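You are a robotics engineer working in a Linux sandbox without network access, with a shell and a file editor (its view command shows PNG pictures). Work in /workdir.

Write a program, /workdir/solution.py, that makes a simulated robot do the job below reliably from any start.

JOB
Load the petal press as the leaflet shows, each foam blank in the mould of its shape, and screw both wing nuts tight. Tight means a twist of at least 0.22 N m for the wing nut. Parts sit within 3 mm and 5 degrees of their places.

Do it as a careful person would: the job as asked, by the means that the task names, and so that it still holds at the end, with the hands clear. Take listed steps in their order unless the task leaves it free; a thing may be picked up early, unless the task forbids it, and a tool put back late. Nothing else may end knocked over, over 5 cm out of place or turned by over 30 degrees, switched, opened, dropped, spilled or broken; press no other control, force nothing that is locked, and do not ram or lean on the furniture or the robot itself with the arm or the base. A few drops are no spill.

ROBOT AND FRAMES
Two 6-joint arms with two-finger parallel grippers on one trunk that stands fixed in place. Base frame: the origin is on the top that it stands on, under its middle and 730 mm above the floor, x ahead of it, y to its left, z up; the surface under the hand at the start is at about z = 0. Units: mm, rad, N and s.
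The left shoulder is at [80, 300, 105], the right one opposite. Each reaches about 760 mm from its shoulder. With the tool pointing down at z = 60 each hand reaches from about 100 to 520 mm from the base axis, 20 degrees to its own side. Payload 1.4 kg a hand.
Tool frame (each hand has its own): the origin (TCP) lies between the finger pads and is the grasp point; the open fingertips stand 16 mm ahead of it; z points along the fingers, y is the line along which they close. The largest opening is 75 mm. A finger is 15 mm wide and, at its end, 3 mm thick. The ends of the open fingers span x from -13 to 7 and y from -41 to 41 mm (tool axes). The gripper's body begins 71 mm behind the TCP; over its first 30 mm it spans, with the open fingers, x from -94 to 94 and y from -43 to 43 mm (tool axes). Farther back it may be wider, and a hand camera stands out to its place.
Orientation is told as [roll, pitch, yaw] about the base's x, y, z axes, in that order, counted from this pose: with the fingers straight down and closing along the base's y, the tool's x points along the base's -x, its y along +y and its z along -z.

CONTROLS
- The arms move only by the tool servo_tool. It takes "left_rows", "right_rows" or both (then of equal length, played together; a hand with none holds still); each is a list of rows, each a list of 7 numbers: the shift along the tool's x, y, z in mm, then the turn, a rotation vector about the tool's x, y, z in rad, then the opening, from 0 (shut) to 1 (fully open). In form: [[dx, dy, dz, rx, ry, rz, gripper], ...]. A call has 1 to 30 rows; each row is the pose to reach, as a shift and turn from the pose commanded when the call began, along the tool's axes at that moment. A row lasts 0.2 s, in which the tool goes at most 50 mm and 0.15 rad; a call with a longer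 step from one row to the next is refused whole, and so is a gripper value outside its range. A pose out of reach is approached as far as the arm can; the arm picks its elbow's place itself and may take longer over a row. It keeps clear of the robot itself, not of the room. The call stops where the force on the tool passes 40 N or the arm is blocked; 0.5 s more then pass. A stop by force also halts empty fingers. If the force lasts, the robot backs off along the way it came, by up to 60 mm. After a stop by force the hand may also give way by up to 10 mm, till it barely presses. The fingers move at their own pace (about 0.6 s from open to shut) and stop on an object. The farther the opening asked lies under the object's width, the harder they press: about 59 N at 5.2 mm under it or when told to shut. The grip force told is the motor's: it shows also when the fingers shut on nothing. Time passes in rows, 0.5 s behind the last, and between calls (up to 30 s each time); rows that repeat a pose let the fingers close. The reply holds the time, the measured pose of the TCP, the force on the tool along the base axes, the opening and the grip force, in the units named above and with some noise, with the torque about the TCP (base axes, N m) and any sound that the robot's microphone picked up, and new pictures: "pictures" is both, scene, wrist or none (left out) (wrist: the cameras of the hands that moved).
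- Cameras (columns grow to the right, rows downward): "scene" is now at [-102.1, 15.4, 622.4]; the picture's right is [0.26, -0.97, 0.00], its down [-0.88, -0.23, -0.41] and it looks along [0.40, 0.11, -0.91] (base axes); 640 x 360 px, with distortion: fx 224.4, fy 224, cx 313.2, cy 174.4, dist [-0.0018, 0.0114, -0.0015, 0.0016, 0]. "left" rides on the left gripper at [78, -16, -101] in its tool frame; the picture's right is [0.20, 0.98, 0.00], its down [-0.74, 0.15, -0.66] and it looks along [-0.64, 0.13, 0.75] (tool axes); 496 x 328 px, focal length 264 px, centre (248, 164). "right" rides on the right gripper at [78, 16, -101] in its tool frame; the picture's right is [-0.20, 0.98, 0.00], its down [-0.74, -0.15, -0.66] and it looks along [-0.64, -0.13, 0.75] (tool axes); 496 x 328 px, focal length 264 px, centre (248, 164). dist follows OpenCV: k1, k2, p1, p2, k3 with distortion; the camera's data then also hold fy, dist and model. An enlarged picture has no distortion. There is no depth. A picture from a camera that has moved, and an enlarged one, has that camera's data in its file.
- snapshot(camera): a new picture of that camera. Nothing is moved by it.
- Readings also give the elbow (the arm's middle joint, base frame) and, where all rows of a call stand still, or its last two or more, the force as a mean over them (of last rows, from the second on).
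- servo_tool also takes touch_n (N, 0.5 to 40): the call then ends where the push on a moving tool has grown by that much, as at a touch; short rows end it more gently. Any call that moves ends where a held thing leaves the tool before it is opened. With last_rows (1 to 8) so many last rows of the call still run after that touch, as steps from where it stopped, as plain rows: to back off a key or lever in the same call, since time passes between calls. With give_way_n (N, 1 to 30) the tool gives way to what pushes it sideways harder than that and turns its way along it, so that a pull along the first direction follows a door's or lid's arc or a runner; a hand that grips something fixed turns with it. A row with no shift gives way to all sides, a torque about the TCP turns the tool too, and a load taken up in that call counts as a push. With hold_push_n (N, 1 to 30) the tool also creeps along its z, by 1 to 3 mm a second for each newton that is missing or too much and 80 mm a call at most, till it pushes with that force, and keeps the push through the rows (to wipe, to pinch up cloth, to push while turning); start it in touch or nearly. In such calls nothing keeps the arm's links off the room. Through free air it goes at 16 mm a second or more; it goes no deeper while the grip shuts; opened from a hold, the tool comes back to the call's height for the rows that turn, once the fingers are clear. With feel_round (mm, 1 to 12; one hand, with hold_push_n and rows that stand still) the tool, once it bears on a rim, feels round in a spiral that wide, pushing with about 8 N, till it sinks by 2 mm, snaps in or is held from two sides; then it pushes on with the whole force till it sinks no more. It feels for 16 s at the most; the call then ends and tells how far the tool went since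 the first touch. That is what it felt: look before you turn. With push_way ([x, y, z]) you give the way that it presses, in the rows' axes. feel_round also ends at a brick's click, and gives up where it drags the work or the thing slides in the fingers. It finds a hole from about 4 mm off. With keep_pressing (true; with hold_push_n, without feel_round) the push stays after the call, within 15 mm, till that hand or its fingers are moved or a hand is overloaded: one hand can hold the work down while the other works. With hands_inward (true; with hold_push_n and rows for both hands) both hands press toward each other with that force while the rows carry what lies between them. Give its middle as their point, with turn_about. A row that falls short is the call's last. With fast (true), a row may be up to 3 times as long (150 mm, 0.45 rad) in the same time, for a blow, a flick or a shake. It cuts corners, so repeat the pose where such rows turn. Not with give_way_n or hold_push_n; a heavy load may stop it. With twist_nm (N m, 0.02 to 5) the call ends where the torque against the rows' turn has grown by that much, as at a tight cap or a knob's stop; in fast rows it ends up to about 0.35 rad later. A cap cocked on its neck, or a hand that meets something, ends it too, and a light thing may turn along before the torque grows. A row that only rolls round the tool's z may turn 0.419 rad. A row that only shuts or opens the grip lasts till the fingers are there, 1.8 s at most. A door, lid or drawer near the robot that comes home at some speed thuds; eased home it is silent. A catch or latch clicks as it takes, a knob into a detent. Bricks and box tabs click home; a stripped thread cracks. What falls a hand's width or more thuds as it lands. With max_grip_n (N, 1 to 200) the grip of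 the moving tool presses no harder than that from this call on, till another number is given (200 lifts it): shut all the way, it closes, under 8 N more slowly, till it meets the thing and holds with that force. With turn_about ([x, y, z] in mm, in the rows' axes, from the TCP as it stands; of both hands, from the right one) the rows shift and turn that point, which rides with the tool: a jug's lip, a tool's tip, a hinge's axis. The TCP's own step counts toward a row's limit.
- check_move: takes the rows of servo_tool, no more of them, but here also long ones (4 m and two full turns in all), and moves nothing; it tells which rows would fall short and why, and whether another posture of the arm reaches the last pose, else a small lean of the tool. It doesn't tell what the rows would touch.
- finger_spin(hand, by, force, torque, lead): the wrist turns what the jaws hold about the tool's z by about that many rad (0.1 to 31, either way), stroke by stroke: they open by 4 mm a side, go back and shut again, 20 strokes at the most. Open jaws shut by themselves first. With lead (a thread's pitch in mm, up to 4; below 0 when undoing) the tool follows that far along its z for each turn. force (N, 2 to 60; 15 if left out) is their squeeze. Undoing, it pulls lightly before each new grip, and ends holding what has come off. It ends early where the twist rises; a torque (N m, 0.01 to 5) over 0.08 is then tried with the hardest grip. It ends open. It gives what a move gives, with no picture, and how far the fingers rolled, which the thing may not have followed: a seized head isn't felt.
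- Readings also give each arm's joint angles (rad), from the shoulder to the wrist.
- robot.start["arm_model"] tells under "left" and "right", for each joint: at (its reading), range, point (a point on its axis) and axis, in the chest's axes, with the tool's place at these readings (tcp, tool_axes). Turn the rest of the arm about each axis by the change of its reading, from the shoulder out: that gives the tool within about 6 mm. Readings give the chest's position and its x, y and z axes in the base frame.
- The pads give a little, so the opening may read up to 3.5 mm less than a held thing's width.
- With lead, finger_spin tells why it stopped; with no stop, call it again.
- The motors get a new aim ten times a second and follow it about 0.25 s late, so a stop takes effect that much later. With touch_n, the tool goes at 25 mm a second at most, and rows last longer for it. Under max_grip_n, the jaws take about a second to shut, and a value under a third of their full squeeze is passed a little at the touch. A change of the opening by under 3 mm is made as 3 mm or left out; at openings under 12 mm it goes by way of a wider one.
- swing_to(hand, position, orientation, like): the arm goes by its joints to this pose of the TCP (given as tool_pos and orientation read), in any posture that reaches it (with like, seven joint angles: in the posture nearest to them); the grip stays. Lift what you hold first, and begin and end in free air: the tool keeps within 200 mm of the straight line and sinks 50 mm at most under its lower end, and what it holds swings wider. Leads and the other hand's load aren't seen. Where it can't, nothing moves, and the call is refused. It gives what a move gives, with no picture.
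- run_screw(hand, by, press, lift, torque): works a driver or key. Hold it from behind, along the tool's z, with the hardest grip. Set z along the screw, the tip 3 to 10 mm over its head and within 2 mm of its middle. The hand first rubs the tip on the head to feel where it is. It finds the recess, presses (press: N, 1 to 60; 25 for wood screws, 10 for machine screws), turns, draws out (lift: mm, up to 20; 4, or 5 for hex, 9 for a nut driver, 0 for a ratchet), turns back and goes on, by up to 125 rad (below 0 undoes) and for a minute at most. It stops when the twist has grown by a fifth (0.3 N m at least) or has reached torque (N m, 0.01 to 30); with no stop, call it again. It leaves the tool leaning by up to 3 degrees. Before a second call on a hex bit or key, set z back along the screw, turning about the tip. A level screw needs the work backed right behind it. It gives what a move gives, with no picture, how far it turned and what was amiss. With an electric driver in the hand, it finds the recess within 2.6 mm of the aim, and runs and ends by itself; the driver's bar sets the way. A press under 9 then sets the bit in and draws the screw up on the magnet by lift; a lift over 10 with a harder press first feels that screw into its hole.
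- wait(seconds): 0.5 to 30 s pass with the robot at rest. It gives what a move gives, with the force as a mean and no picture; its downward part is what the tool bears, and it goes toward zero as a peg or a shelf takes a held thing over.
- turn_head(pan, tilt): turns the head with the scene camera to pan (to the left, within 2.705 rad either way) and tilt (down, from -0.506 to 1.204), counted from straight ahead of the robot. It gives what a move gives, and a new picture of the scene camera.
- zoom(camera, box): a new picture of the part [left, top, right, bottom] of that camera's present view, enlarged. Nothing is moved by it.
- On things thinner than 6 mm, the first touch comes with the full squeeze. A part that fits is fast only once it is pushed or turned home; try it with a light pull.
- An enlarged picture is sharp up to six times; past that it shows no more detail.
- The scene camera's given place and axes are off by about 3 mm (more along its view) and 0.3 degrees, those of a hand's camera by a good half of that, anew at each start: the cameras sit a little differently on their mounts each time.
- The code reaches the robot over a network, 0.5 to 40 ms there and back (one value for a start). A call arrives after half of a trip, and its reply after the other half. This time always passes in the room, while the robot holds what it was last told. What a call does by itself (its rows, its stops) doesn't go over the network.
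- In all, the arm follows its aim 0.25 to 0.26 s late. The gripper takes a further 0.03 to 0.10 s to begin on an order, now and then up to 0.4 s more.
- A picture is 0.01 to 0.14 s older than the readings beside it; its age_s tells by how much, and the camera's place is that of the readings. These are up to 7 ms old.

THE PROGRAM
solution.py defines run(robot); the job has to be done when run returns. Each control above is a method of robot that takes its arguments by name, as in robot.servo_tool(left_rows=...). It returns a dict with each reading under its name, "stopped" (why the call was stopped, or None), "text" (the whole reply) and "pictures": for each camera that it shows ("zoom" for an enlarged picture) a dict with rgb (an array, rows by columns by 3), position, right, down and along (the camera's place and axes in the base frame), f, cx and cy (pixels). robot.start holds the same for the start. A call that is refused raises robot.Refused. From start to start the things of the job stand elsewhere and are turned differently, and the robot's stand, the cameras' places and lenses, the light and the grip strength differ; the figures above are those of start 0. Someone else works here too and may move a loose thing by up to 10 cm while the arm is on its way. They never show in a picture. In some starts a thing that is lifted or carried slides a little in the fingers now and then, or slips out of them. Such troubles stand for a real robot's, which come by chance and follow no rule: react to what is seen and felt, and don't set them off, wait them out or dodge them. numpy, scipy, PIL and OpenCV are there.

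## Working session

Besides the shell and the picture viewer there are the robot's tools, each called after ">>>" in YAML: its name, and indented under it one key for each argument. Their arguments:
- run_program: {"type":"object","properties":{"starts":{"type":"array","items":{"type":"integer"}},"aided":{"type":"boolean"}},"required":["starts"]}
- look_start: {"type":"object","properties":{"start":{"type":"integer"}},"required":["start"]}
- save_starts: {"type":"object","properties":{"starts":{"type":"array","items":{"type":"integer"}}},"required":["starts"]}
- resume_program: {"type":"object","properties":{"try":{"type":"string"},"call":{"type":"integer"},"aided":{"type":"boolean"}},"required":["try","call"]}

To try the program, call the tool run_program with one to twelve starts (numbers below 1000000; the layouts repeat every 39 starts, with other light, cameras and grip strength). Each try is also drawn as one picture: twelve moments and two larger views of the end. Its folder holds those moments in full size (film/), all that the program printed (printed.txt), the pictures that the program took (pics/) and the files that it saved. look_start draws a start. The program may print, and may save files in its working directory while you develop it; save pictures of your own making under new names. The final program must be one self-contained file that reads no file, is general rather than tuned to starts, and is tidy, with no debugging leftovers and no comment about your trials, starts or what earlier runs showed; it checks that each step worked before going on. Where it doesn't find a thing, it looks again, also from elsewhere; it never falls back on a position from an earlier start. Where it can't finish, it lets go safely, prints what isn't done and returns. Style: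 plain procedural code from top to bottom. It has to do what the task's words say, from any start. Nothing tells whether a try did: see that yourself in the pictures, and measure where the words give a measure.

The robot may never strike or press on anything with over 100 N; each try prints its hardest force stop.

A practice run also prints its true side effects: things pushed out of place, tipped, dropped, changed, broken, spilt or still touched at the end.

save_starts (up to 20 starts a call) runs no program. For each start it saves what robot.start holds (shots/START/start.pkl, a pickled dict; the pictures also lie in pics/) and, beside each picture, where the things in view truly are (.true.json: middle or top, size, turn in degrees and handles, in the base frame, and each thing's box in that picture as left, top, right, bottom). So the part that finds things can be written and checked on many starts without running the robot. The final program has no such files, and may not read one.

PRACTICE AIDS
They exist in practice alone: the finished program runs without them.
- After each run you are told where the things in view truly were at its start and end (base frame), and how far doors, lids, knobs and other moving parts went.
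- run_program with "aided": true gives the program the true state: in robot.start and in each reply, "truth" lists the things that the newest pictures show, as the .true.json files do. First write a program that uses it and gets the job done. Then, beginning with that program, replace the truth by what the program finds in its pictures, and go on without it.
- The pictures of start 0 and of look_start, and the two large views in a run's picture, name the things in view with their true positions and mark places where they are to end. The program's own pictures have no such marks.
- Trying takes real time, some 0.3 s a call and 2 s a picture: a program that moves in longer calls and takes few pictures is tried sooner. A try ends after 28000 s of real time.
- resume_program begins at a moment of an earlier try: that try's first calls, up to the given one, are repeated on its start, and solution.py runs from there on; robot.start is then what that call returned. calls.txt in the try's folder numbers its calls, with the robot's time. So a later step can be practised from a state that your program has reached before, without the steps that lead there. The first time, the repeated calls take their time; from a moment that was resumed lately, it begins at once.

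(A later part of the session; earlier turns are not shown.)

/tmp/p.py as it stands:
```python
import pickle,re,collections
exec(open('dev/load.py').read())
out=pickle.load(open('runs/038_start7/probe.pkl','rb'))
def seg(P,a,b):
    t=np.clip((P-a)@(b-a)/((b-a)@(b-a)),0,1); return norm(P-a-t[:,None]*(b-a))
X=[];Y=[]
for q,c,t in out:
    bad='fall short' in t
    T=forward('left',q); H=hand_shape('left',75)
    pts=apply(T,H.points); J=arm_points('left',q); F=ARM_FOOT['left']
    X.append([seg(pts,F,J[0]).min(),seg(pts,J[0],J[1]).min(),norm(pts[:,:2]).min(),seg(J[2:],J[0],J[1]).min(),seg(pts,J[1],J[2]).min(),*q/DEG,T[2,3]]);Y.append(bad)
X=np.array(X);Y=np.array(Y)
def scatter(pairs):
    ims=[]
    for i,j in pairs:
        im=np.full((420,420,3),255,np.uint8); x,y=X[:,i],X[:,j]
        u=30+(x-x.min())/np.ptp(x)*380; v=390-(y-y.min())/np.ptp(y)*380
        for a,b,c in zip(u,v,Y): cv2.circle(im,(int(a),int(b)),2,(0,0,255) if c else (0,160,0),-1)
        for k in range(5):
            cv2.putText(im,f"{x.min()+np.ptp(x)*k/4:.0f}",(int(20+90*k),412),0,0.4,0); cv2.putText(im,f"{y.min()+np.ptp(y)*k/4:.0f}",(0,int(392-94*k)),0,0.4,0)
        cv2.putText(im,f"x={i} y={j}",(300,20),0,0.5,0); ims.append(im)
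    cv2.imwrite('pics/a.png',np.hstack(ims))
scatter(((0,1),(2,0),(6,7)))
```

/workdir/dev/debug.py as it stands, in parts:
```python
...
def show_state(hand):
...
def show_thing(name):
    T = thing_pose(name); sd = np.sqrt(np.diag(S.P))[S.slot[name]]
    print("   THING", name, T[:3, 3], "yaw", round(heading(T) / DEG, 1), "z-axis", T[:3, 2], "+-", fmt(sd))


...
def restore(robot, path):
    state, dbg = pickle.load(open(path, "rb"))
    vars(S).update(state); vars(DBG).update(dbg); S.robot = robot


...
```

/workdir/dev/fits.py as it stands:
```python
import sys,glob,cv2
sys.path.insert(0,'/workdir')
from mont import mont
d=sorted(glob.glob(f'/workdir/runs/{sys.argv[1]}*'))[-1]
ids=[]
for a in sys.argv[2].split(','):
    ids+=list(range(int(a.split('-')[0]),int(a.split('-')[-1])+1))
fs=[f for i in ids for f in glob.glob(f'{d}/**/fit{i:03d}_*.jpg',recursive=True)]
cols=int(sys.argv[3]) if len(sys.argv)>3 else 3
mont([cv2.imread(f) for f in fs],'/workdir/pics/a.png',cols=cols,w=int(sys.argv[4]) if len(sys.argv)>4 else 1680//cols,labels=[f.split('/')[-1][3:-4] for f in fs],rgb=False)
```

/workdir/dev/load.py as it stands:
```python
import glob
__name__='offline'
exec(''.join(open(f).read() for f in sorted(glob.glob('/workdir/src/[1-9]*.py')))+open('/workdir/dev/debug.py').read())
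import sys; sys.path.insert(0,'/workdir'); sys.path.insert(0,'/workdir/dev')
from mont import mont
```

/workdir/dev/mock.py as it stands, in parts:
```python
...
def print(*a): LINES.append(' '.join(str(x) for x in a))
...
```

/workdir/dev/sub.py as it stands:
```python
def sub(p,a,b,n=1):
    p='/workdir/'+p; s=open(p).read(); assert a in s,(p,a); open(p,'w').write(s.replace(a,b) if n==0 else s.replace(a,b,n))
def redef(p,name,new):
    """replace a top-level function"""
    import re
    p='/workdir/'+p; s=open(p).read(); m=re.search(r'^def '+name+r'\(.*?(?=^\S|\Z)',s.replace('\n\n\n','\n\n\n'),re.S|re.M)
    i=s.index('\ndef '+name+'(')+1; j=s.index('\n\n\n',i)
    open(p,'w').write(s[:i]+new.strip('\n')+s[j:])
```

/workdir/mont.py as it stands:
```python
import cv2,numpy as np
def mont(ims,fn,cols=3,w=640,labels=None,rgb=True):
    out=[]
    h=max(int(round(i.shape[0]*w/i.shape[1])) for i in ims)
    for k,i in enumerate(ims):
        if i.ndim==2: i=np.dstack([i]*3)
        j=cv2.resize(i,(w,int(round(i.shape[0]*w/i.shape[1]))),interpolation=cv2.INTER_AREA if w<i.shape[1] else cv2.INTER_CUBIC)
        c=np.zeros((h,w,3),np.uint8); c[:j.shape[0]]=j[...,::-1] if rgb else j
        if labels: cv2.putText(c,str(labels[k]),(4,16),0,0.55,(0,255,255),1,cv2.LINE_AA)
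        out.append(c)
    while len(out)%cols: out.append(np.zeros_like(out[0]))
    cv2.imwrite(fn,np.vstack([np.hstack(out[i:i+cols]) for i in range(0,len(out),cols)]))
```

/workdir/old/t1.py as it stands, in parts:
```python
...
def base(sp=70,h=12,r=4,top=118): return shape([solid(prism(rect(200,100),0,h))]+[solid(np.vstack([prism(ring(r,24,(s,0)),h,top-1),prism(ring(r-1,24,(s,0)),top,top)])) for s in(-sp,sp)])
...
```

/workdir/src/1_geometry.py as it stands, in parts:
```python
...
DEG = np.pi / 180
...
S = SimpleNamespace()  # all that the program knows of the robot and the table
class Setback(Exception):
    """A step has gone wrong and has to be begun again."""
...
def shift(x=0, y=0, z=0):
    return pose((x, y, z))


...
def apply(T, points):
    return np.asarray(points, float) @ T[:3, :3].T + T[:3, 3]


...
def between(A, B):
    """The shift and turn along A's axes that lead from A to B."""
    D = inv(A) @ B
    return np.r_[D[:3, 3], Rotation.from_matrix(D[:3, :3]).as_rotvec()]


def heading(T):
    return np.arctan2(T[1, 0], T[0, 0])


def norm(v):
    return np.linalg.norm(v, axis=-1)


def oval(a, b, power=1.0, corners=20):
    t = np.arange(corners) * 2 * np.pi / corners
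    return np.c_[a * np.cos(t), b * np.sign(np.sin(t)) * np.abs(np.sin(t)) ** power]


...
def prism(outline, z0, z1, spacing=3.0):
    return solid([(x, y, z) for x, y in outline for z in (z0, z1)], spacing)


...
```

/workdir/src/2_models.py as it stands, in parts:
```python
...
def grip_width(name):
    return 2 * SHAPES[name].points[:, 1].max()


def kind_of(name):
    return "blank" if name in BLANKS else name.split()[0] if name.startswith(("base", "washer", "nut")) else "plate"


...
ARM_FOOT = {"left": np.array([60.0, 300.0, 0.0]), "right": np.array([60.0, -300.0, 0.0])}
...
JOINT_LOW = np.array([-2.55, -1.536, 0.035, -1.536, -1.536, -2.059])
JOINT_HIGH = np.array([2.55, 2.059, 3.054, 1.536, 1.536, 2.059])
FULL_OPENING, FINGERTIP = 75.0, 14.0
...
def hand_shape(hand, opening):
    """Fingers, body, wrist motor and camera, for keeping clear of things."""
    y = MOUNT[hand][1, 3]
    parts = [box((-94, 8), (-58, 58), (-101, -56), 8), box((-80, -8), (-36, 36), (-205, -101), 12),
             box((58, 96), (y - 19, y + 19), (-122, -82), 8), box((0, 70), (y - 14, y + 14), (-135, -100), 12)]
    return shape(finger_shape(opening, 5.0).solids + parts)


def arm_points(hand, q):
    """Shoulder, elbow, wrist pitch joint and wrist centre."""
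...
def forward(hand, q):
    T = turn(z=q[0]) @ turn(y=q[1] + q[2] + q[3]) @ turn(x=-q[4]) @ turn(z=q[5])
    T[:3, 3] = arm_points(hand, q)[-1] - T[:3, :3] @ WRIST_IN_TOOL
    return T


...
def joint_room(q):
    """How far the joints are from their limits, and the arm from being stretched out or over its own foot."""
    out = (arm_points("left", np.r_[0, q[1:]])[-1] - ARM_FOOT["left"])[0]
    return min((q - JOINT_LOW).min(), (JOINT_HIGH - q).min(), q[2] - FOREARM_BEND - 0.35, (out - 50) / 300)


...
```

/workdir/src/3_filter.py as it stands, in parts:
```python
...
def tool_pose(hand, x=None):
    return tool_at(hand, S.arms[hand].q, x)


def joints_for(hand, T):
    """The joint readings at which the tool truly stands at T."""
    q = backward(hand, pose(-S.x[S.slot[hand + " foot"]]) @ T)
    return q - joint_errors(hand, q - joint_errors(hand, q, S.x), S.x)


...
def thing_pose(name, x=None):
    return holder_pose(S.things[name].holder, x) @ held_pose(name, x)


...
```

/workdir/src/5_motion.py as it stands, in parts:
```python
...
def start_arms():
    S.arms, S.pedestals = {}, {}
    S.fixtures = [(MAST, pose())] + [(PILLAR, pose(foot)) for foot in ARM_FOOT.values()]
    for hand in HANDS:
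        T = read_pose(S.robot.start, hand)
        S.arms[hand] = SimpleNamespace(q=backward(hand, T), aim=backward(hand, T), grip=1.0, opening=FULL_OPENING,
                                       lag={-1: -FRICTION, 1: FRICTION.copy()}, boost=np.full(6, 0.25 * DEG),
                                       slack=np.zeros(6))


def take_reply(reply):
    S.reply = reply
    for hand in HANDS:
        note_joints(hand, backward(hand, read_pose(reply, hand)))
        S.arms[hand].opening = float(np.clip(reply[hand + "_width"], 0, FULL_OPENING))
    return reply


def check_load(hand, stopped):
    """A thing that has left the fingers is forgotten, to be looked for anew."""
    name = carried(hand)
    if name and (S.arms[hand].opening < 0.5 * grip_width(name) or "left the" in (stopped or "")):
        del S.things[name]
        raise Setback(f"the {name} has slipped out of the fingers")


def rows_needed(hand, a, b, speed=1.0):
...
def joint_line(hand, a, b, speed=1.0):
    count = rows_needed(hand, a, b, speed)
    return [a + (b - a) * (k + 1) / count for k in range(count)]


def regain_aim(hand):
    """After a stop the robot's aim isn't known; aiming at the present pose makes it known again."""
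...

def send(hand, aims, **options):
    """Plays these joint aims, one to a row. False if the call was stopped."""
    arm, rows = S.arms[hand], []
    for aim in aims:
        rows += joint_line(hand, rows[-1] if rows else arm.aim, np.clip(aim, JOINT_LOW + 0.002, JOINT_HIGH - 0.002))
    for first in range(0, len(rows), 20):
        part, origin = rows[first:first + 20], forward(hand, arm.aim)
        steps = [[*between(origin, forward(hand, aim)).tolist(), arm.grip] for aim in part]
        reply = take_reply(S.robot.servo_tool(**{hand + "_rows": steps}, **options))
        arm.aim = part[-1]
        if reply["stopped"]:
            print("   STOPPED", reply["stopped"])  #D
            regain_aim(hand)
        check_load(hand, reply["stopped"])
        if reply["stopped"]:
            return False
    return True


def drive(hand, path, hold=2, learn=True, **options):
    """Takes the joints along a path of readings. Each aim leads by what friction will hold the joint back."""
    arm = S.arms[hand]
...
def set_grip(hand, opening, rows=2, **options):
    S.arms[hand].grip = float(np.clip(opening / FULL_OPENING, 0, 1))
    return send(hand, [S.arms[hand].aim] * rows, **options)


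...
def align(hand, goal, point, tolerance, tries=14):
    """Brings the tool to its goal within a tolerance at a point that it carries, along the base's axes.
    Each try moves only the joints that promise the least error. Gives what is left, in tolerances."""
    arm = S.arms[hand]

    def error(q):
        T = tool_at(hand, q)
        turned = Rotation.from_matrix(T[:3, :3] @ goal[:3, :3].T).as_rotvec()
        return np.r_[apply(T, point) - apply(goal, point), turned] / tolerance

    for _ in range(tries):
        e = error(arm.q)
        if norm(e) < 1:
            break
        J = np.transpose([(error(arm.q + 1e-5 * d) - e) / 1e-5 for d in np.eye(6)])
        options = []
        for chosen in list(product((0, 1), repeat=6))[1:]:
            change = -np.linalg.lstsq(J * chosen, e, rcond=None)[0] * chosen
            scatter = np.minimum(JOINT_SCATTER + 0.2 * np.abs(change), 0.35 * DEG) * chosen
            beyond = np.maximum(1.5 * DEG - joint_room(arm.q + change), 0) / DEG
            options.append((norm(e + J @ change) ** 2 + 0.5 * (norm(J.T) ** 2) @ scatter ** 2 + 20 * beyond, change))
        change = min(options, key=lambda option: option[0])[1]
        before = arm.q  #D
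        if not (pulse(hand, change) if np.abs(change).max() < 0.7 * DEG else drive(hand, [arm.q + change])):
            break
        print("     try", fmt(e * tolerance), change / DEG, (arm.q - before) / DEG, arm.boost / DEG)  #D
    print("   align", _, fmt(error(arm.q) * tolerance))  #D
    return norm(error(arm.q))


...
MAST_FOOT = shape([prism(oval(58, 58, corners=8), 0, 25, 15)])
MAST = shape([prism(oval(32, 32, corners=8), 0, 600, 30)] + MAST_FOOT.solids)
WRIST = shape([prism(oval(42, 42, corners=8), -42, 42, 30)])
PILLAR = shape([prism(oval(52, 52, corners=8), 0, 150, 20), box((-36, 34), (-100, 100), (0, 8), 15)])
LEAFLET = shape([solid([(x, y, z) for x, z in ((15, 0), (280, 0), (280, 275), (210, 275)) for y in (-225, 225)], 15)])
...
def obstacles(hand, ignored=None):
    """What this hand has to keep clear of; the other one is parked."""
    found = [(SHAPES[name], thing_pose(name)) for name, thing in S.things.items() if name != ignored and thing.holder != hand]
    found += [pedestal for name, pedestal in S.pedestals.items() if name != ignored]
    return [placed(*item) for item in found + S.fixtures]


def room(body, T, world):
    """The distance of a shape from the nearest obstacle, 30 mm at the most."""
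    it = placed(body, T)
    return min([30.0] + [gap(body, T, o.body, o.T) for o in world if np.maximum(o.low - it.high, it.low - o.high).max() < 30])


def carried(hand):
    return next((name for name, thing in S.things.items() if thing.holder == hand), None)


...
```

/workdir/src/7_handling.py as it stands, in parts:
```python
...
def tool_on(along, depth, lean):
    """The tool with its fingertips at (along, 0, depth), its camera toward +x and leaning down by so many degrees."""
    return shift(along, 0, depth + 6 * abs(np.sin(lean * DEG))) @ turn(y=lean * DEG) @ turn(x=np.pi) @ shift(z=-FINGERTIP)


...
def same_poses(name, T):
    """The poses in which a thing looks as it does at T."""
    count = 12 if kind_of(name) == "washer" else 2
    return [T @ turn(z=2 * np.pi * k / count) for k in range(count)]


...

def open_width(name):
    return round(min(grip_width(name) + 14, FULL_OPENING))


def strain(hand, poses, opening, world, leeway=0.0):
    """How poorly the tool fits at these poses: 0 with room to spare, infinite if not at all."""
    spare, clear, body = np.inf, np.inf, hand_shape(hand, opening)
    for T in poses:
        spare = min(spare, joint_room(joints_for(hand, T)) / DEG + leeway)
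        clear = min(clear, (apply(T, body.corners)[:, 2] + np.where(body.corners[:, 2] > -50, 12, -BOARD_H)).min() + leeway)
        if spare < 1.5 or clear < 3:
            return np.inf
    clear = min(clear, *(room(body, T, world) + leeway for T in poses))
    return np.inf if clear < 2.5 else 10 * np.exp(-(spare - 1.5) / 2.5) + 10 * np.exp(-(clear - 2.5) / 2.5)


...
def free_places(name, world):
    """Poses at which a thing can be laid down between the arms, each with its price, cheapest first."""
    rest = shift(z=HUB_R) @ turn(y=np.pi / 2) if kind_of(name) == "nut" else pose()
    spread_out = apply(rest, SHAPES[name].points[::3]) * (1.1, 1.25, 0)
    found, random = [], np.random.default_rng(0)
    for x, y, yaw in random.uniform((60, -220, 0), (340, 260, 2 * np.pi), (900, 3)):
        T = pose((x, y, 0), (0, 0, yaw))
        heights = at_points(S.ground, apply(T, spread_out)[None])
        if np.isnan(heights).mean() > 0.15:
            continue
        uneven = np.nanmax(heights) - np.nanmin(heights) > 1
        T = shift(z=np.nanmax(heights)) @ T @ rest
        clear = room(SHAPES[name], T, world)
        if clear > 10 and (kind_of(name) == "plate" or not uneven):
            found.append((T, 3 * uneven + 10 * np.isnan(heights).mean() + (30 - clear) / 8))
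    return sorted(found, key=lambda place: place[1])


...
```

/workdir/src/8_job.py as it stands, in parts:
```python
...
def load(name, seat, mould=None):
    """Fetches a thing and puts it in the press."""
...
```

View /workdir/pics/a.png

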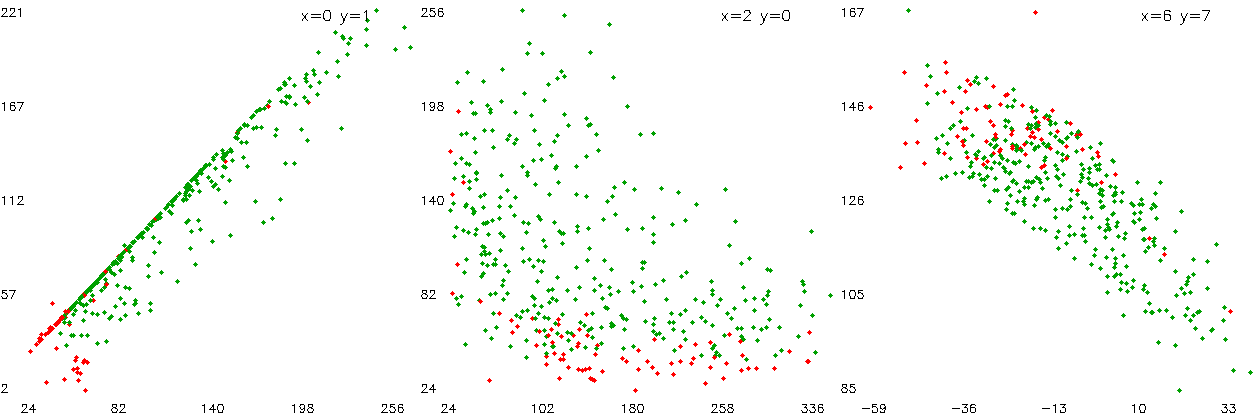

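```bash
cd /workdir && cat >> /tmp/p.py <<'P'
def feat(q):
    T=forward('left',q); pts=apply(T,hand_shape('left',75).points); J=arm_points('left',q); F=ARM_FOOT['left']
    k=seg(pts,F,J[0]).argmin()
    return np.array([seg(pts,F,J[0]).min(),seg(pts,J[0],J[1]).min(),norm(pts[:,:2]).min()]), hand_shape('left',75).points[k], pts[k]
print(feat(np.array([-90,-15.5,134,69.5,13,-97])*DEG))
for (q,c,t),x,y in zip(out,X,Y):
    if y and x[0]>58 and x[1]>40 and x[2]>45: print(*feat(q),(q/DEG).round(),re.findall(r'short by [^;]*',t)[0])
P
python3 /tmp/p.py
```

```text
(array([88.84, 88.84, 71.04]), array([-29.93,  62.6 , -56.  ]), array([ 63.77, 192.27, 119.01]))
[59.25 59.25 75.91] [  6.5 -62.6 -56. ] [ 45.46 222.19 105.35] [-94. -29. 142.  62.  -4.  49.] short by 7.0 mm and 0.087 rad
[66.56 66.56 74.57] [ -58.69   58.   -101.  ] [103.59 225.94 114.56] [-57. -29. 150.  55. -19. -86.] short by 11.0 mm and 0.07 rad
[ 61.5   61.5  130.13] [  6.5  62.6 -56. ] [ 92.29 226.15  99.39] [-53. -18. 141.  63.  -9. -52.] short by 17.0 mm and 0.07 rad
[ 67.37  67.37 113.34] [  6.5  62.6 -56. ] [ 96.24 222.71  98.96] [-43.  -9. 140.  65. -11. -59.] short by 17.0 mm and 0.105 rad
[68.1  68.1  91.84] [-39.64 -62.6  -56.  ] [ 48.29 212.7  103.01] [-103.  -21.  141.   65.    6.   82.] short by 17.0 mm and 0.244 rad
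[ 61.4   61.34 107.79] [-25.07  62.6  -56.  ] [ 69.36 224.91 130.39] [-75. -22. 137.  74.  -4. -76.] short by 4.0 mm and 0.017 rad
[62.79 54.08 79.83] [ 96.  -35.1 -82. ] [109.12 248.82 136.59] [-75.   0. 131.  69. -15.  38.] short by 9.0 mm and 0.07 rad
[59.86 59.86 97.86] [-49.36 -62.6  -56.  ] [ 36.6  224.48 110.23] [-94. -30. 143.  67. -15. 106.] short by 9.0 mm and 0.122 rad
[78.5  79.49 49.27] [ 6.5 40.  13.4] [ 53.27 214.53  30.28] [-94.  -4. 135.  67.  -3. -30.] short by 17.0 mm and 0.035 rad
[ 64.36  64.36 113.49] [ -66.54  -58.   -101.  ] [ 76.42 217.17 104.79] [-77. -41. 155.  46.   9.  99.] short by 8.0 mm and 0.105 rad
[70.98 62.92 65.  ] [ 77.  -35.1 -82. ] [109.11 236.41 128.19] [-95.  -8. 140.  59.  20.  29.] short by 8.0 mm and 0.122 rad
[ 70.42  70.42 136.37] [  6.5   55.64 -39.34] [112.73 226.94 112.22] [-57. -17. 133.  71.  -5. -35.] short by 3.0 mm and 0.0 rad
```

```bash
cd /workdir && sed -n '/STEP nut 1/,/fork/p' runs/036_start7/log.txt | grep -v " try \|candidate\|doubt\|travel" | cut -c1-130 | head -75
```

```text
STEP nut 1
   plan nut 1: 21 ways from 0.2, direct 1.0, relay inf
   way left [  8.5   0.  -15.5  -0.  -90.   -0. ]
   fit#343 left nut 1: q=0.42 n=139 chi=0.0 d=[ 3.96 -0.73  1.64  0.15 -0.06 -0.37]
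   nut overlap 0.70
   fit#344 left nut 1: q=0.62 n=138 chi=4.7 d=[ -0.01   1.42  -2.05   3.95   0.4  -14.24]
! setback: the nut 1 isn't where it was
   plan nut 1: 21 ways from 0.2, direct 1.0, relay inf
   way left [  8.5   0.  -15.5  -0.  -90.   -0. ]
   fit#345 left nut 1: q=0.73 n=138 chi=0.6 d=[ 0.7   0.52 -0.11 -0.34  0.07 -0.57]
   fit#346 left nut 1: q=0.72 n=137 chi=2.4 d=[ 0.18 -1.06 -0.54 -0.04  0.04 -0.08]
   align 5 [-1.04  1.12  1.97 -1.11 -0.43 -0.  ]
   gripped nut 1: 0.0 of 39.2, 29.7 N
! setback: the fingers have missed the nut 1
   plan nut 1: 21 ways from 0.2, direct 1.0, relay inf
   way left [  8.5   0.  -15.5  -0.  -90.   -0. ]
   TRUTH wing nut (252.0, -27.0, 14.0) -101.0 90
   TRUTH parts board (390.0, -98.0, 7.0) -91.0 0
   fit#347 left nut 1: q=0.34 n=119 chi=0.0 d=[-11.37 -16.13  -6.27   1.09   0.55 -31.45]
! setback: the nut 1 isn't where it was
   nut overlap 0.83
   fit#348 scene nut 1: q=0.81 n=133 chi=0.2 d=[-0.65 -0.11  0.3  -0.62  1.51  2.12]
   plan nut 1: 21 ways from 0.2, direct 0.4, relay inf
   way left [ -7.36   0.   -19.75   0.    60.     0.  ]
   fit#349 left nut 1: q=0.76 n=136 chi=1.3 d=[-4.54  1.93  1.94  0.12 -0.27  0.25]
   fit#350 left nut 1: q=0.75 n=134 chi=0.2 d=[ 0.32 -0.4  -0.21 -0.05 -0.14 -0.18]
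   align 5 [ 0.    0.2   1.38 -0.27 -0.14 -0.07]
   gripped nut 1: 0.0 of 39.2, 35.5 N
! setback: the fingers have missed the nut 1
   plan nut 1: 21 ways from 0.2, direct 0.4, relay inf
   way left [ -7.36   0.   -19.75   0.    60.     0.  ]
   TRUTH wing nut (279.0, -32.0, 17.0) -17.0 0
   fit#351 left nut 1: q=0.28 n=136 chi=0.0 d=[-10.93   5.8   -2.22   0.21  -0.35  -0.2 ]
   nut overlap 0.50
   fit#352 left nut 1: q=0.71 n=139 chi=0.8 d=[-2.63  7.68  2.54 -0.51  0.17  0.51]
! setback: the nut 1 isn't where it was
   plan nut 1: 21 ways from 0.2, direct 9.8, relay inf
   way left [  2.91   0.   -23.49   0.   -20.    -0.  ]
   fit#353 left nut 1: q=0.76 n=140 chi=0.4 d=[-0.43  1.59  0.7   0.32 -0.06  0.03]
   fit#354 left nut 1: q=0.76 n=141 chi=1.2 d=[-0.17  0.83  0.4   0.14 -0.13  0.  ]
   align 0 [ 0.02 -1.09  0.53  0.04 -0.12  0.18]
   gripped nut 1: 38.5 of 39.2, 26.0 N
   TRUTH wing nut (277.0, -29.0, 39.0) -17.0 0
   fit#355 left nut 1: q=0.74 n=124 chi=0.4 d=[ 0.25 -0.25  0.32 -0.08 -0.66 -0.07]
   held [ 1.71 -0.17  0.88 -0.09 -0.77 -0.06]
   plan nut 1: 21 ways from 0.2, direct 0.6, relay inf
   TRUTH wing nut (424.0, 120.0, 150.0) 63.0 1
   fit#356 left nut 1: q=0.77 n=124 chi=0.0 d=[ 0.06 -0.05  0.04 -0.08 -0.23  0.02]
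   fit#357 left base: q=0.52 n=32 chi=0.0 d=[ 0.27  0.18 -0.12  0.02 -0.03 -0.  ]
   REL nut 1 on base [-70.37   0.11 139.32  -0.28  -0.88  44.88]
   align 9 [ 0.43  0.09  0.1  -0.31  0.31  1.89]
   TRUTH wing nut (424.0, 120.0, 133.0) 65.0 1
   fit#358 left nut 1: q=0.72 n=124 chi=0.0 d=[ 0.03 -0.01  0.03  0.04 -0.1  -0.04]
   fit left base: only 21
   REL nut 1 on base [-69.95  -0.34 123.13   0.53  -0.04  46.85]
   off [-0.38 -0.28  5.13  0.46 -0.23  1.85]
   TRUTH wing nut (425.0, 120.0, 125.0) 65.0 0
   fit#359 left nut 1: q=0.79 n=124 chi=0.0 d=[-0.05 -0.02 -0.15  0.04 -0.05 -0.07]
   fit left base: only 12
   REL nut 1 on base [-69.96  -0.8  114.12   1.11  -1.39  46.74]
   REL nut 1 on base [-69.96  -0.8  114.12   1.11  -1.39  46.74]
   REL nut 1 on base [-70.02  -0.2  109.26   0.13   0.47  45.12]
   TRUTH wing nut (425.0, 120.0, 120.0) 63.0 0
   fit left base: only 4
   fit#360 left nut 1: q=0.82 n=141 chi=0.0 d=[-0.23 -0.2  -0.02  0.08 -0.09  0.88]
   REL nut 1 on base [-70.    -0.02 109.29   0.11  -0.06  45.82]
   fork 3.3 ('left', array([ 15.,   0., -96., 112.]))
```

```bash
cd /workdir && sed -n '/STEP nut 2/,/stopped on its way/p' runs/036_start7/log.txt | grep -v " try \|candidate\|doubt\|travel" | cut -c1-130 | head -70
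```

```text
STEP nut 2
   plan nut 2: 19 ways from 0.2, direct 1.1, relay inf
   way left [ -7.36   0.   -19.75   0.    60.     0.  ]
   fit#391 left nut 2: q=0.71 n=141 chi=1.5 d=[-5.98  1.53  0.42 -0.03 -0.33  0.82]
   fit#392 left nut 2: q=0.69 n=140 chi=0.2 d=[ 0.19 -0.11 -0.29 -0.03 -0.43 -0.13]
   align 5 [ 0.25  3.1   1.02  0.66  0.77 -0.03]
   gripped nut 2: 37.4 of 39.2, 25.9 N
   TRUTH wing nut (162.0, 30.0, 35.0) -135.0 90
   fit#393 left nut 2: q=0.53 n=117 chi=0.0 d=[-0.89  0.08 -0.87 -0.33 -1.02  0.07]
   fit#394 left nut 2: q=0.78 n=125 chi=16.9 d=[-0.48 -0.2  -1.98 -2.72 -0.96 16.19]
   held [ 0.56 -0.22  2.1  -2.69 -1.   16.17]
   plan nut 2: 19 ways from 0.2, direct 0.3, relay inf
   TRUTH wing nut (386.0, 257.0, 144.0) 36.0 3
   fit#395 left nut 2: q=0.74 n=125 chi=0.7 d=[ 0.13 -0.14 -0.24  0.1  -0.36  0.89]
   fit#396 left base: q=0.93 n=142 chi=4.4 d=[-1.84  0.59  0.74  0.06  0.15 -0.25]
   REL nut 2 on base [ 72.79  -4.71 135.9   -1.74  -0.12  16.26]
   align 1 [ 0.15  0.04 -0.44 -0.65 -0.58  0.26]
   TRUTH wing nut (383.0, 251.0, 130.0) 35.0 2
   fit#397 left nut 2: q=0.75 n=125 chi=0.3 d=[ 0.12 -0.02 -0.    0.2  -0.22  0.45]
   fit#398 left base: q=0.89 n=141 chi=3.7 d=[ 0.61  1.03 -0.63  0.16 -0.05  0.08]
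   REL nut 2 on base [ 69.53  -0.56 123.05  -0.65   1.11  15.64]
   off [ 0.65  0.67  5.05  0.49 -1.18  0.65]
   align 6 [ 0.01  0.15  1.19 -0.4   0.14  1.28]
   TRUTH wing nut (382.0, 252.0, 132.0) 36.0 1
   fit#399 left nut 2: q=0.77 n=124 chi=0.2 d=[ 0.07 -0.   -0.16  0.14 -0.04  0.3 ]
   fit#400 left base: q=0.90 n=144 chi=0.3 d=[ 0.2   0.14 -0.14  0.   -0.01  0.03]
   REL nut 2 on base [ 69.94   0.11 124.14   0.13   0.34  16.55]
   off [ 0.09  0.22  6.14 -0.17 -0.32  1.55]
   STOPPED stopped in row 5 (left hand): the held thing left the tool; the commanded pose is now the measured one
! setback: the nut 2 has slipped out of the fingers
   STOPPED stopped in row 20 (left hand): the held thing left the tool; the commanded pose is now the measured one
! setback: the left arm was stopped on its way
```

```bash
cd /workdir && grep -l "slipped" runs/*/log.txt; grep -n "TRUTH.* 1[0-9][0-9]$" runs/*/log.txt | head -5; cat dev/e7.py | head -50
```

```text
runs/036_start7/log.txt
runs/035_start7/log.txt:230:   TRUTH petal mould (323.0, 154.0, 15.0) 88.0 171
runs/035_start7/log.txt:246:   TRUTH petal mould (323.0, 152.0, 34.0) 88.0 171
runs/035_start7/log.txt:250:   TRUTH petal mould (399.0, 190.0, 140.0) -74.0 179
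runs/035_start7/log.txt:254:   TRUTH petal mould (389.0, 184.0, 126.0) -74.0 179
runs/035_start7/log.txt:259:   TRUTH petal mould (377.0, 180.0, 128.0) -74.0 180


def run(robot):
    dev_setup(robot)
    calibrate("left", "base", 4)
    show_state("left")
    name = "nut 1"
    show_thing(name)
    t = time.process_time()
    spots = [(x, y) for x in (110, 130, 150) for y in (-20, 20, 60, 100)]
    ways = []
    for sign in (1, -1):
        seats = [(pose((x, y, 8.5 * np.sin(24 * DEG)), (0, 0, a * DEG)) @ turn(y=-sign * 24 * DEG), 0) for x, y in spots for a in range(0, 360, 20)]
        ways += ways_to_put(name, seats, (0, 30), grasps(name, sign * np.array([55, 60, 65])), ("left",))
    ways.sort(key=lambda w: w.cost)
    cost, way = best_way(name, resting_pose(name), ways)
    print("ways", len(ways), time.process_time() - t, cost, way)
    hand = "left"
    print("take", take(hand, name, way.grasp))
    print("held", fmt(between(inv(way.grasp), held_pose(name))))
    goal = way.seat @ inv(held_pose(name))
    travel(hand, joints_for(hand, shift(z=30) @ goal))
    look(hand, name)
    straight(hand, goal, 8)
    align(hand, goal, (0, 0, 8), ROUGHLY * (3, 3, 1, 1, 1, 3), 4)
    print(forces())
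    look(hand, name)
    release(hand, name, spread(1, 1, 1, 1, 1, 1))
    T = thing_pose(name)
    set_thing(name, pose((T[0, 3], T[1, 3], 0), (0, 0, heading(T))), spread(3, 3, 1, 0.5, 0.5, 10))
    look(hand, name)
    straight(hand, shift(z=40) @ tool_pose(hand), 15)
    look(hand, name)
    show_truth(S.reply, "nut")
    show_thing(name)
    checkpoint("standing"); grasp = grasps(name, [20])[0][0]
    print("take", take(hand, name, grasp))
    look_closely(hand, name)
    print("held", fmt(between(inv(grasp), held_pose(name))))
    checkpoint("upright")
    thread(robot)
```

```bash
cd /workdir && sed -n '/STEP leaf/,$p' runs/036_start3/log.txt | grep -v " try " | cut -c1-130 | head -20; cat > /tmp/p.py <<'P'
exec(open('dev/load.py').read())
restore(None,'runs/036_start3/leaf.pkl')
show_state('left')
name='leaf'; base=thing_pose('base'); print(base[:3,3],heading(base)/DEG); show_thing(name)
seat=base@shift(z=26); w=obstacles('left',name)
def detail(T):
    q=joints_for('left',T); return f"{joint_room(q)/DEG:5.1f}/{room(hand_shape('left',48),T,w):5.1f}"
for lean in (-35,-28,-22,-16,-8,0,8,12,16,19,22,25,28,35,42):
    g=tool_on(0,-2.5,lean)
    print(lean,'seat',[detail(shift(z=r)@s@g) for s in same_poses(name,seat) for r in (6,30)],'pick',[detail(s@g) for s in same_poses(name,thing_pose(name))])
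P
python3 /tmp/p.py
```

```text
STEP leaf
! setback: the leaf is out of reach
! setback: the leaf is out of reach
! setback: the leaf is out of reach
! setback: the leaf is out of reach
! setback: the leaf is out of reach
! setback: the leaf is out of reach
! setback: the leaf is out of reach
! setback: the leaf is out of reach
! SETBACK the leaf is out of reach
   left zeros [-0.51 -0.6  -0.44 -0.23  1.75  0.3 ] +- [0.25 0.24 0.51 0.49 0.11 0.24]
   left sag [ 0.    0.1  -0.04  0.01 -0.11 -0.01] +- [0.01 0.13 0.29 0.12 0.09 0.09]
   foot [-2.51 -1.59 -1.32] +- [1.82 1.58 2.13]
   left mount [ 0.06 -2.28 -1.45 -0.08  0.08  0.06] +- [0.43 0.35 0.43 0.1  0.15 0.13]
   scene [-0.05 -0.6  -4.21 -0.21 -0.02  0.08] +- [1.86 1.69 1.18 0.09 0.12 0.19]
[298.3 285.8  -0.1] 10.619872669193905
   THING leaf [355.57 429.98  14.03] yaw 90.5 z-axis [ 0.   -0.02  1.  ] +- [1.34 2.02 0.49 0.74 0.65 0.57]
-35 seat ['-35.6/-22.4', '-35.6/-22.3', ' -1.8/-22.4', ' -6.4/-22.5'] pick [' 31.5/-29.5', '  9.0/ 16.7']
-28 seat ['-37.4/-22.4', '-37.4/-19.1', '  4.5/-22.4', ' -0.3/-19.2'] pick [' 27.8/-19.1', ' 14.4/ 21.6']
-22 seat ['-39.0/-22.4', '-39.0/-15.3', ' 10.0/-22.4', '  5.1/-15.4'] pick [' 24.7/ -3.7', ' 18.7/ 24.9']
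-16 seat ['-40.7/-22.2', '-40.7/-10.7', ' 15.6/-22.4', ' 10.5/-10.8'] pick [' 21.7/  3.7', ' 22.8/ 30.0']
-8 seat ['-42.9/-22.4', '-42.9/ -3.3', ' 23.0/-22.5', ' 17.7/ -3.3'] pick [' 17.5/ 15.3', ' 27.7/ 30.0']
0 seat ['-45.1/-18.5', '-45.1/  5.5', ' 30.5/-18.5', ' 25.0/  5.5'] pick [' 13.2/ 30.0', ' 32.1/ 28.3']
8 seat ['-47.1/ -7.6', '-47.1/ 16.1', ' 37.6/ -7.6', ' 31.9/ 16.1'] pick ['  8.6/ 30.0', ' 35.7/ 13.1']
12 seat ['-48.0/ -1.6', '-48.0/ 16.2', ' 37.5/ -1.6', ' 35.3/ 16.2'] pick ['  6.3/ 30.0', ' 37.3/  4.4']
16 seat ['-49.0/  1.4', '-49.0/ 12.4', ' 35.1/  1.7', ' 35.1/ 12.4'] pick ['  3.8/ 30.0', ' 38.8/ -2.7']
19 seat ['-49.6/  1.4', '-49.6/ 12.0', ' 33.3/  1.6', ' 33.3/ 12.0'] pick ['  1.9/ 30.0', ' 39.8/ -6.1']
22 seat ['-50.3/  1.3', '-50.3/ 12.4', ' 31.5/  1.6', ' 31.6/ 12.4'] pick [' -0.1/ 30.0', ' 40.7/-10.1']
25 seat ['-50.9/  1.3', '-50.9/ 15.5', ' 29.8/  1.5', ' 29.8/ 15.5'] pick [' -2.1/ 30.0', ' 41.6/-13.4']
28 seat ['-51.5/  1.3', '-51.5/ 17.0', ' 28.0/  1.5', ' 28.1/ 17.0'] pick [' -4.2/ 30.0', ' 42.3/-15.4']
35 seat ['-52.9/ -2.7', '-52.9/ 11.1', ' 24.1/ -2.7', ' 24.2/ 11.0'] pick [' -9.4/ 24.8', ' 41.1/-16.7']
42 seat ['-54.2/-11.4', '-54.2/  0.6', ' 20.4/-11.4', ' 20.5/  0.6'] pick ['-14.9/ 23.2', ' 37.3/-16.6']
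```

```bash
cd /workdir && sed -n '/STEP nut 2/,$p' runs/036_start7/log.txt | grep "TRUTH wing" | tail -4; sed -n '/STEP nut 2/,/STOPPED/p' runs/036_start7/log.txt | grep " try " | head -6 | cut -c1-150;  python3 dev/fits.py 036_start7 346,350,392,394,397,399 3
```

```text
   TRUTH wing nut (383.0, 251.0, 130.0) 35.0 2
   TRUTH wing nut (382.0, 252.0, 132.0) 36.0 1
   TRUTH wing nut (384.0, 255.0, 120.0) 79.0 0
   TRUTH wing nut (425.0, 121.0, 113.0) 64.0 0
     try [1.61 3.75 1.17 0.69 0.29 0.04] [-0.    0.46 -0.   -0.86 -0.81 -0.18] [ 0.08  0.15 -0.18  0.18 -0.4  -0.21] [0.25 1.2  0.5  0.46 1.2  0.3 ]
     try [0.54 3.12 0.95 0.65 0.71 0.01] [-0.    0.43  0.   -0.82 -0.45 -0.04] [-0.01  0.01 -0.02  0.04 -0.06  0.08] [0.25 1.2  0.5  0.46 1.2  0.3 ]
     try [ 0.37  3.11  0.94  0.67  0.74 -0.08] [-0.    0.43 -0.   -0.83 -0.38 -0.11] [-0.1  -0.02  0.03 -0.04  0.07 -0.09] [0.25 1.2  0.5  0.46 1.2  0
     try [ 0.39  3.08  0.94  0.64  0.72 -0.02] [-0.    0.43 -0.   -0.83 -0.39 -0.05] [ 0.06 -0.01 -0.05  0.12 -0.15 -0.  ] [0.25 1.2  0.5  0.46 1.2  0
     try [ 0.03  3.03  1.03  0.64  0.85 -0.07] [-0.    0.47 -0.   -0.87 -0.28 -0.04] [ 0.   -0.03  0.04 -0.03  0.1   0.06] [0.25 1.2  0.5  0.46 1.2  0
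     try [ 0.24  3.19  1.03  0.66  0.77 -0.07] [-0.    0.47 -0.   -0.88 -0.35 -0.08] [-0.06  0.03 -0.03  0.01  0.03 -0.06] [0.25 1.2  0.5  0.46 1.2  0
```

View /workdir/pics/a.png

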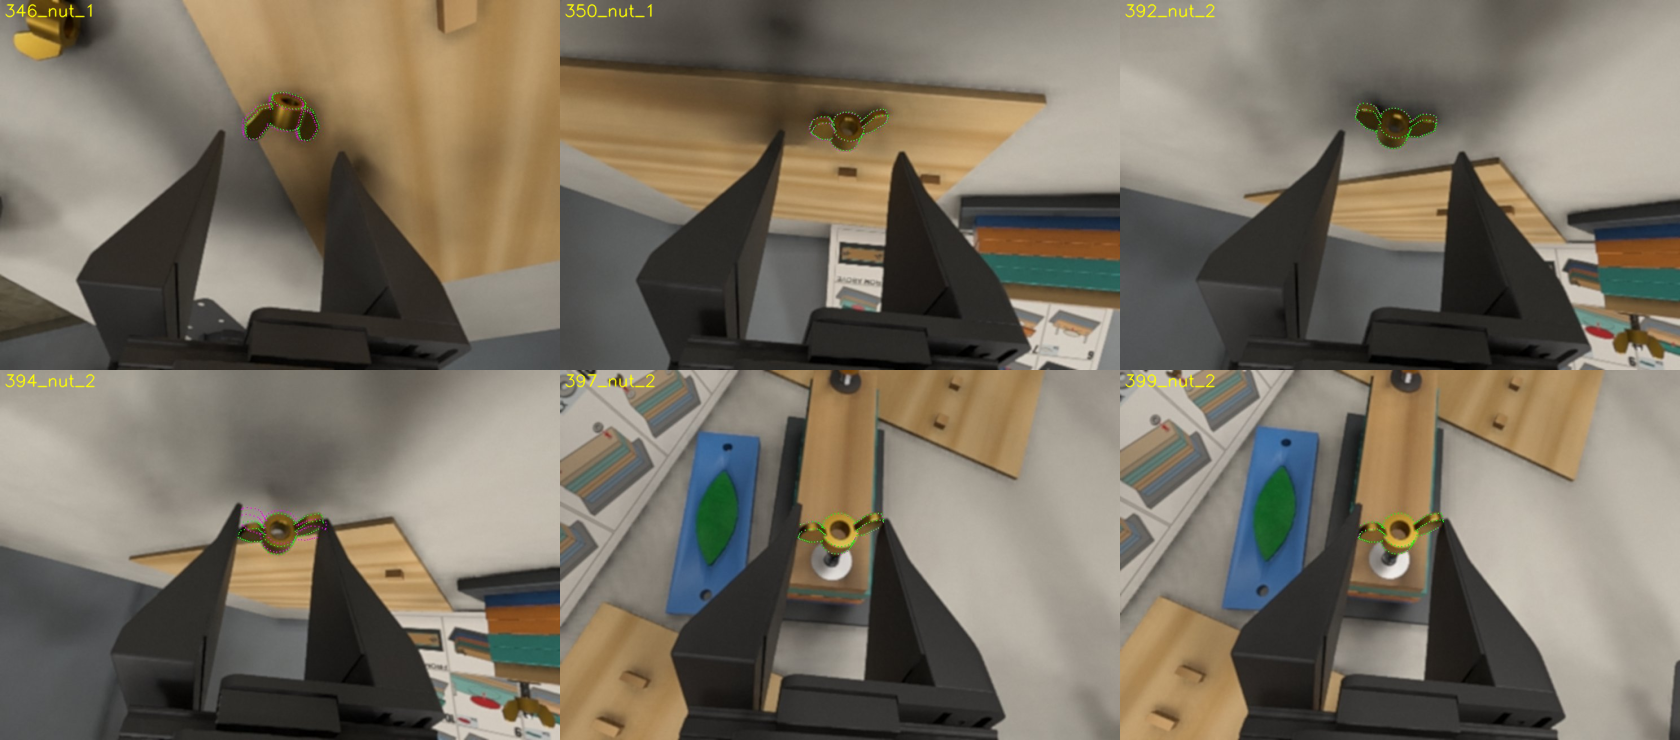

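```bash
cd /workdir && cat dev/sub.py && cp -r src bak/src_0330 && cat > /tmp/e.py <<'P'
import sys; sys.path.insert(0,'dev')
from sub import *
M='src/5_motion.py'
redef(M,'check_load','''def check_load(hand, stopped):
    """A thing that has left the fingers is forgotten, to be looked for anew."""
    name = carried(hand)
    if name and (S.arms[hand].opening < 0.5 * grip_width(name) or "left the" in (stopped or "")):
        del S.things[name]
        set_grip(hand, open_width(name), 3, max_grip_n=200)
        raise Setback(f"the {name} has slipped out of the fingers")
''')
redef(M,'send','''def send(hand, aims, **options):
    """Plays these joint aims, one to a row where the steps allow it. False if the call was stopped."""
    arm, aims = S.arms[hand], list(np.clip(aims, JOINT_LOW + 0.002, JOINT_HIGH - 0.002))
    while aims:
        rows = [row for a, b in zip([arm.aim] + aims, aims) for row in joint_line(hand, a, b)]
        rows, aims, origin = rows[:20], rows[20:], forward(hand, arm.aim)
        steps = [[*between(origin, forward(hand, row)).tolist(), arm.grip] for row in rows]
        reply = take_reply(S.robot.servo_tool(**{hand + "_rows": steps}, **options))
        arm.aim = rows[-1]
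        if "out of reach" in reply["text"]:
            print("   SHORT", reply["text"].split("\\n")[0][:200], arm.q / DEG)  #D
            S.mishaps.append((hand, tool_pose(hand)))
        if reply["stopped"] or "out of reach" in reply["text"]:
            print("   STOPPED", reply["stopped"])  #D
            regain_aim(hand)
        check_load(hand, reply["stopped"])
        if reply["stopped"]:
            return False
    return True
''')
sub(M,'''    S.arms, S.pedestals = {}, {}''','''    S.arms, S.pedestals, S.mishaps = {}, {}, []''')
sub(M,'''prism(oval(32, 32, corners=8), 0, 600, 30)''','''prism(oval(42, 42, corners=8), 0, 600, 30)''')
sub(M,'''prism(oval(52, 52, corners=8), 0, 150, 20)''','''prism(oval(66, 66, corners=12), 0, 200, 20)''')
sub(M,'''    for _ in range(tries):
        e = error(arm.q)
        if norm(e) < 1:
            break
''','''    for attempt in range(tries):
        e = error(arm.q)
        if norm(e) < 1:
            break
        if attempt == 7:
            regain_aim(hand)
''')
sub(M,'''print("   align", _,''','''print("   align", attempt,''')
H='src/7_handling.py'
sub(H,'''def open_width(name):
    return round(min(grip_width(name) + 14, FULL_OPENING))


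''','')
sub('src/2_models.py','''def kind_of(name):''','''def open_width(name):
    return round(min(grip_width(name) + 14, FULL_OPENING))


def kind_of(name):''')
sub(H,'''    return np.inf if clear < 2.5 else 10 * np.exp(-(spare - 1.5) / 2.5) + 10 * np.exp(-(clear - 2.5) / 2.5)''','''    mishaps = sum(each == hand and norm(between(poses[0], T) * (1, 1, 1, 100, 100, 100)) < 14 for each, T in S.mishaps)
    return np.inf if clear < 2.5 else 10 * np.exp(-(spare - 1.5) / 2.5) + 10 * np.exp(-(clear - 2.5) / 2.5) + 2 * mishaps''')
sub(H,'''random.uniform((60, -220, 0), (340, 260, 2 * np.pi), (900, 3))''','''random.uniform((80, -220, 0), (340, 260, 2 * np.pi), (900, 3))''')
P
python3 /tmp/e.py; grep -n "def sink" -A14 src/8_job.py | head -3
```

```text
def sub(p,a,b,n=1):
    p='/workdir/'+p; s=open(p).read(); assert a in s,(p,a); open(p,'w').write(s.replace(a,b) if n==0 else s.replace(a,b,n))
def redef(p,name,new):
    """replace a top-level function"""
    import re
    p='/workdir/'+p; s=open(p).read(); m=re.search(r'^def '+name+r'\(.*?(?=^\S|\Z)',s.replace('\n\n\n','\n\n\n'),re.S|re.M)
    i=s.index('\ndef '+name+'(')+1; j=s.index('\n\n\n',i)
    open(p,'w').write(s[:i]+new.strip('\n')+s[j:])
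3:def sink(hand, depth):
4-    """Lowers the tool by the shoulder alone, so that the other joints keep their places."""
5-    q = S.arms[hand].q
```

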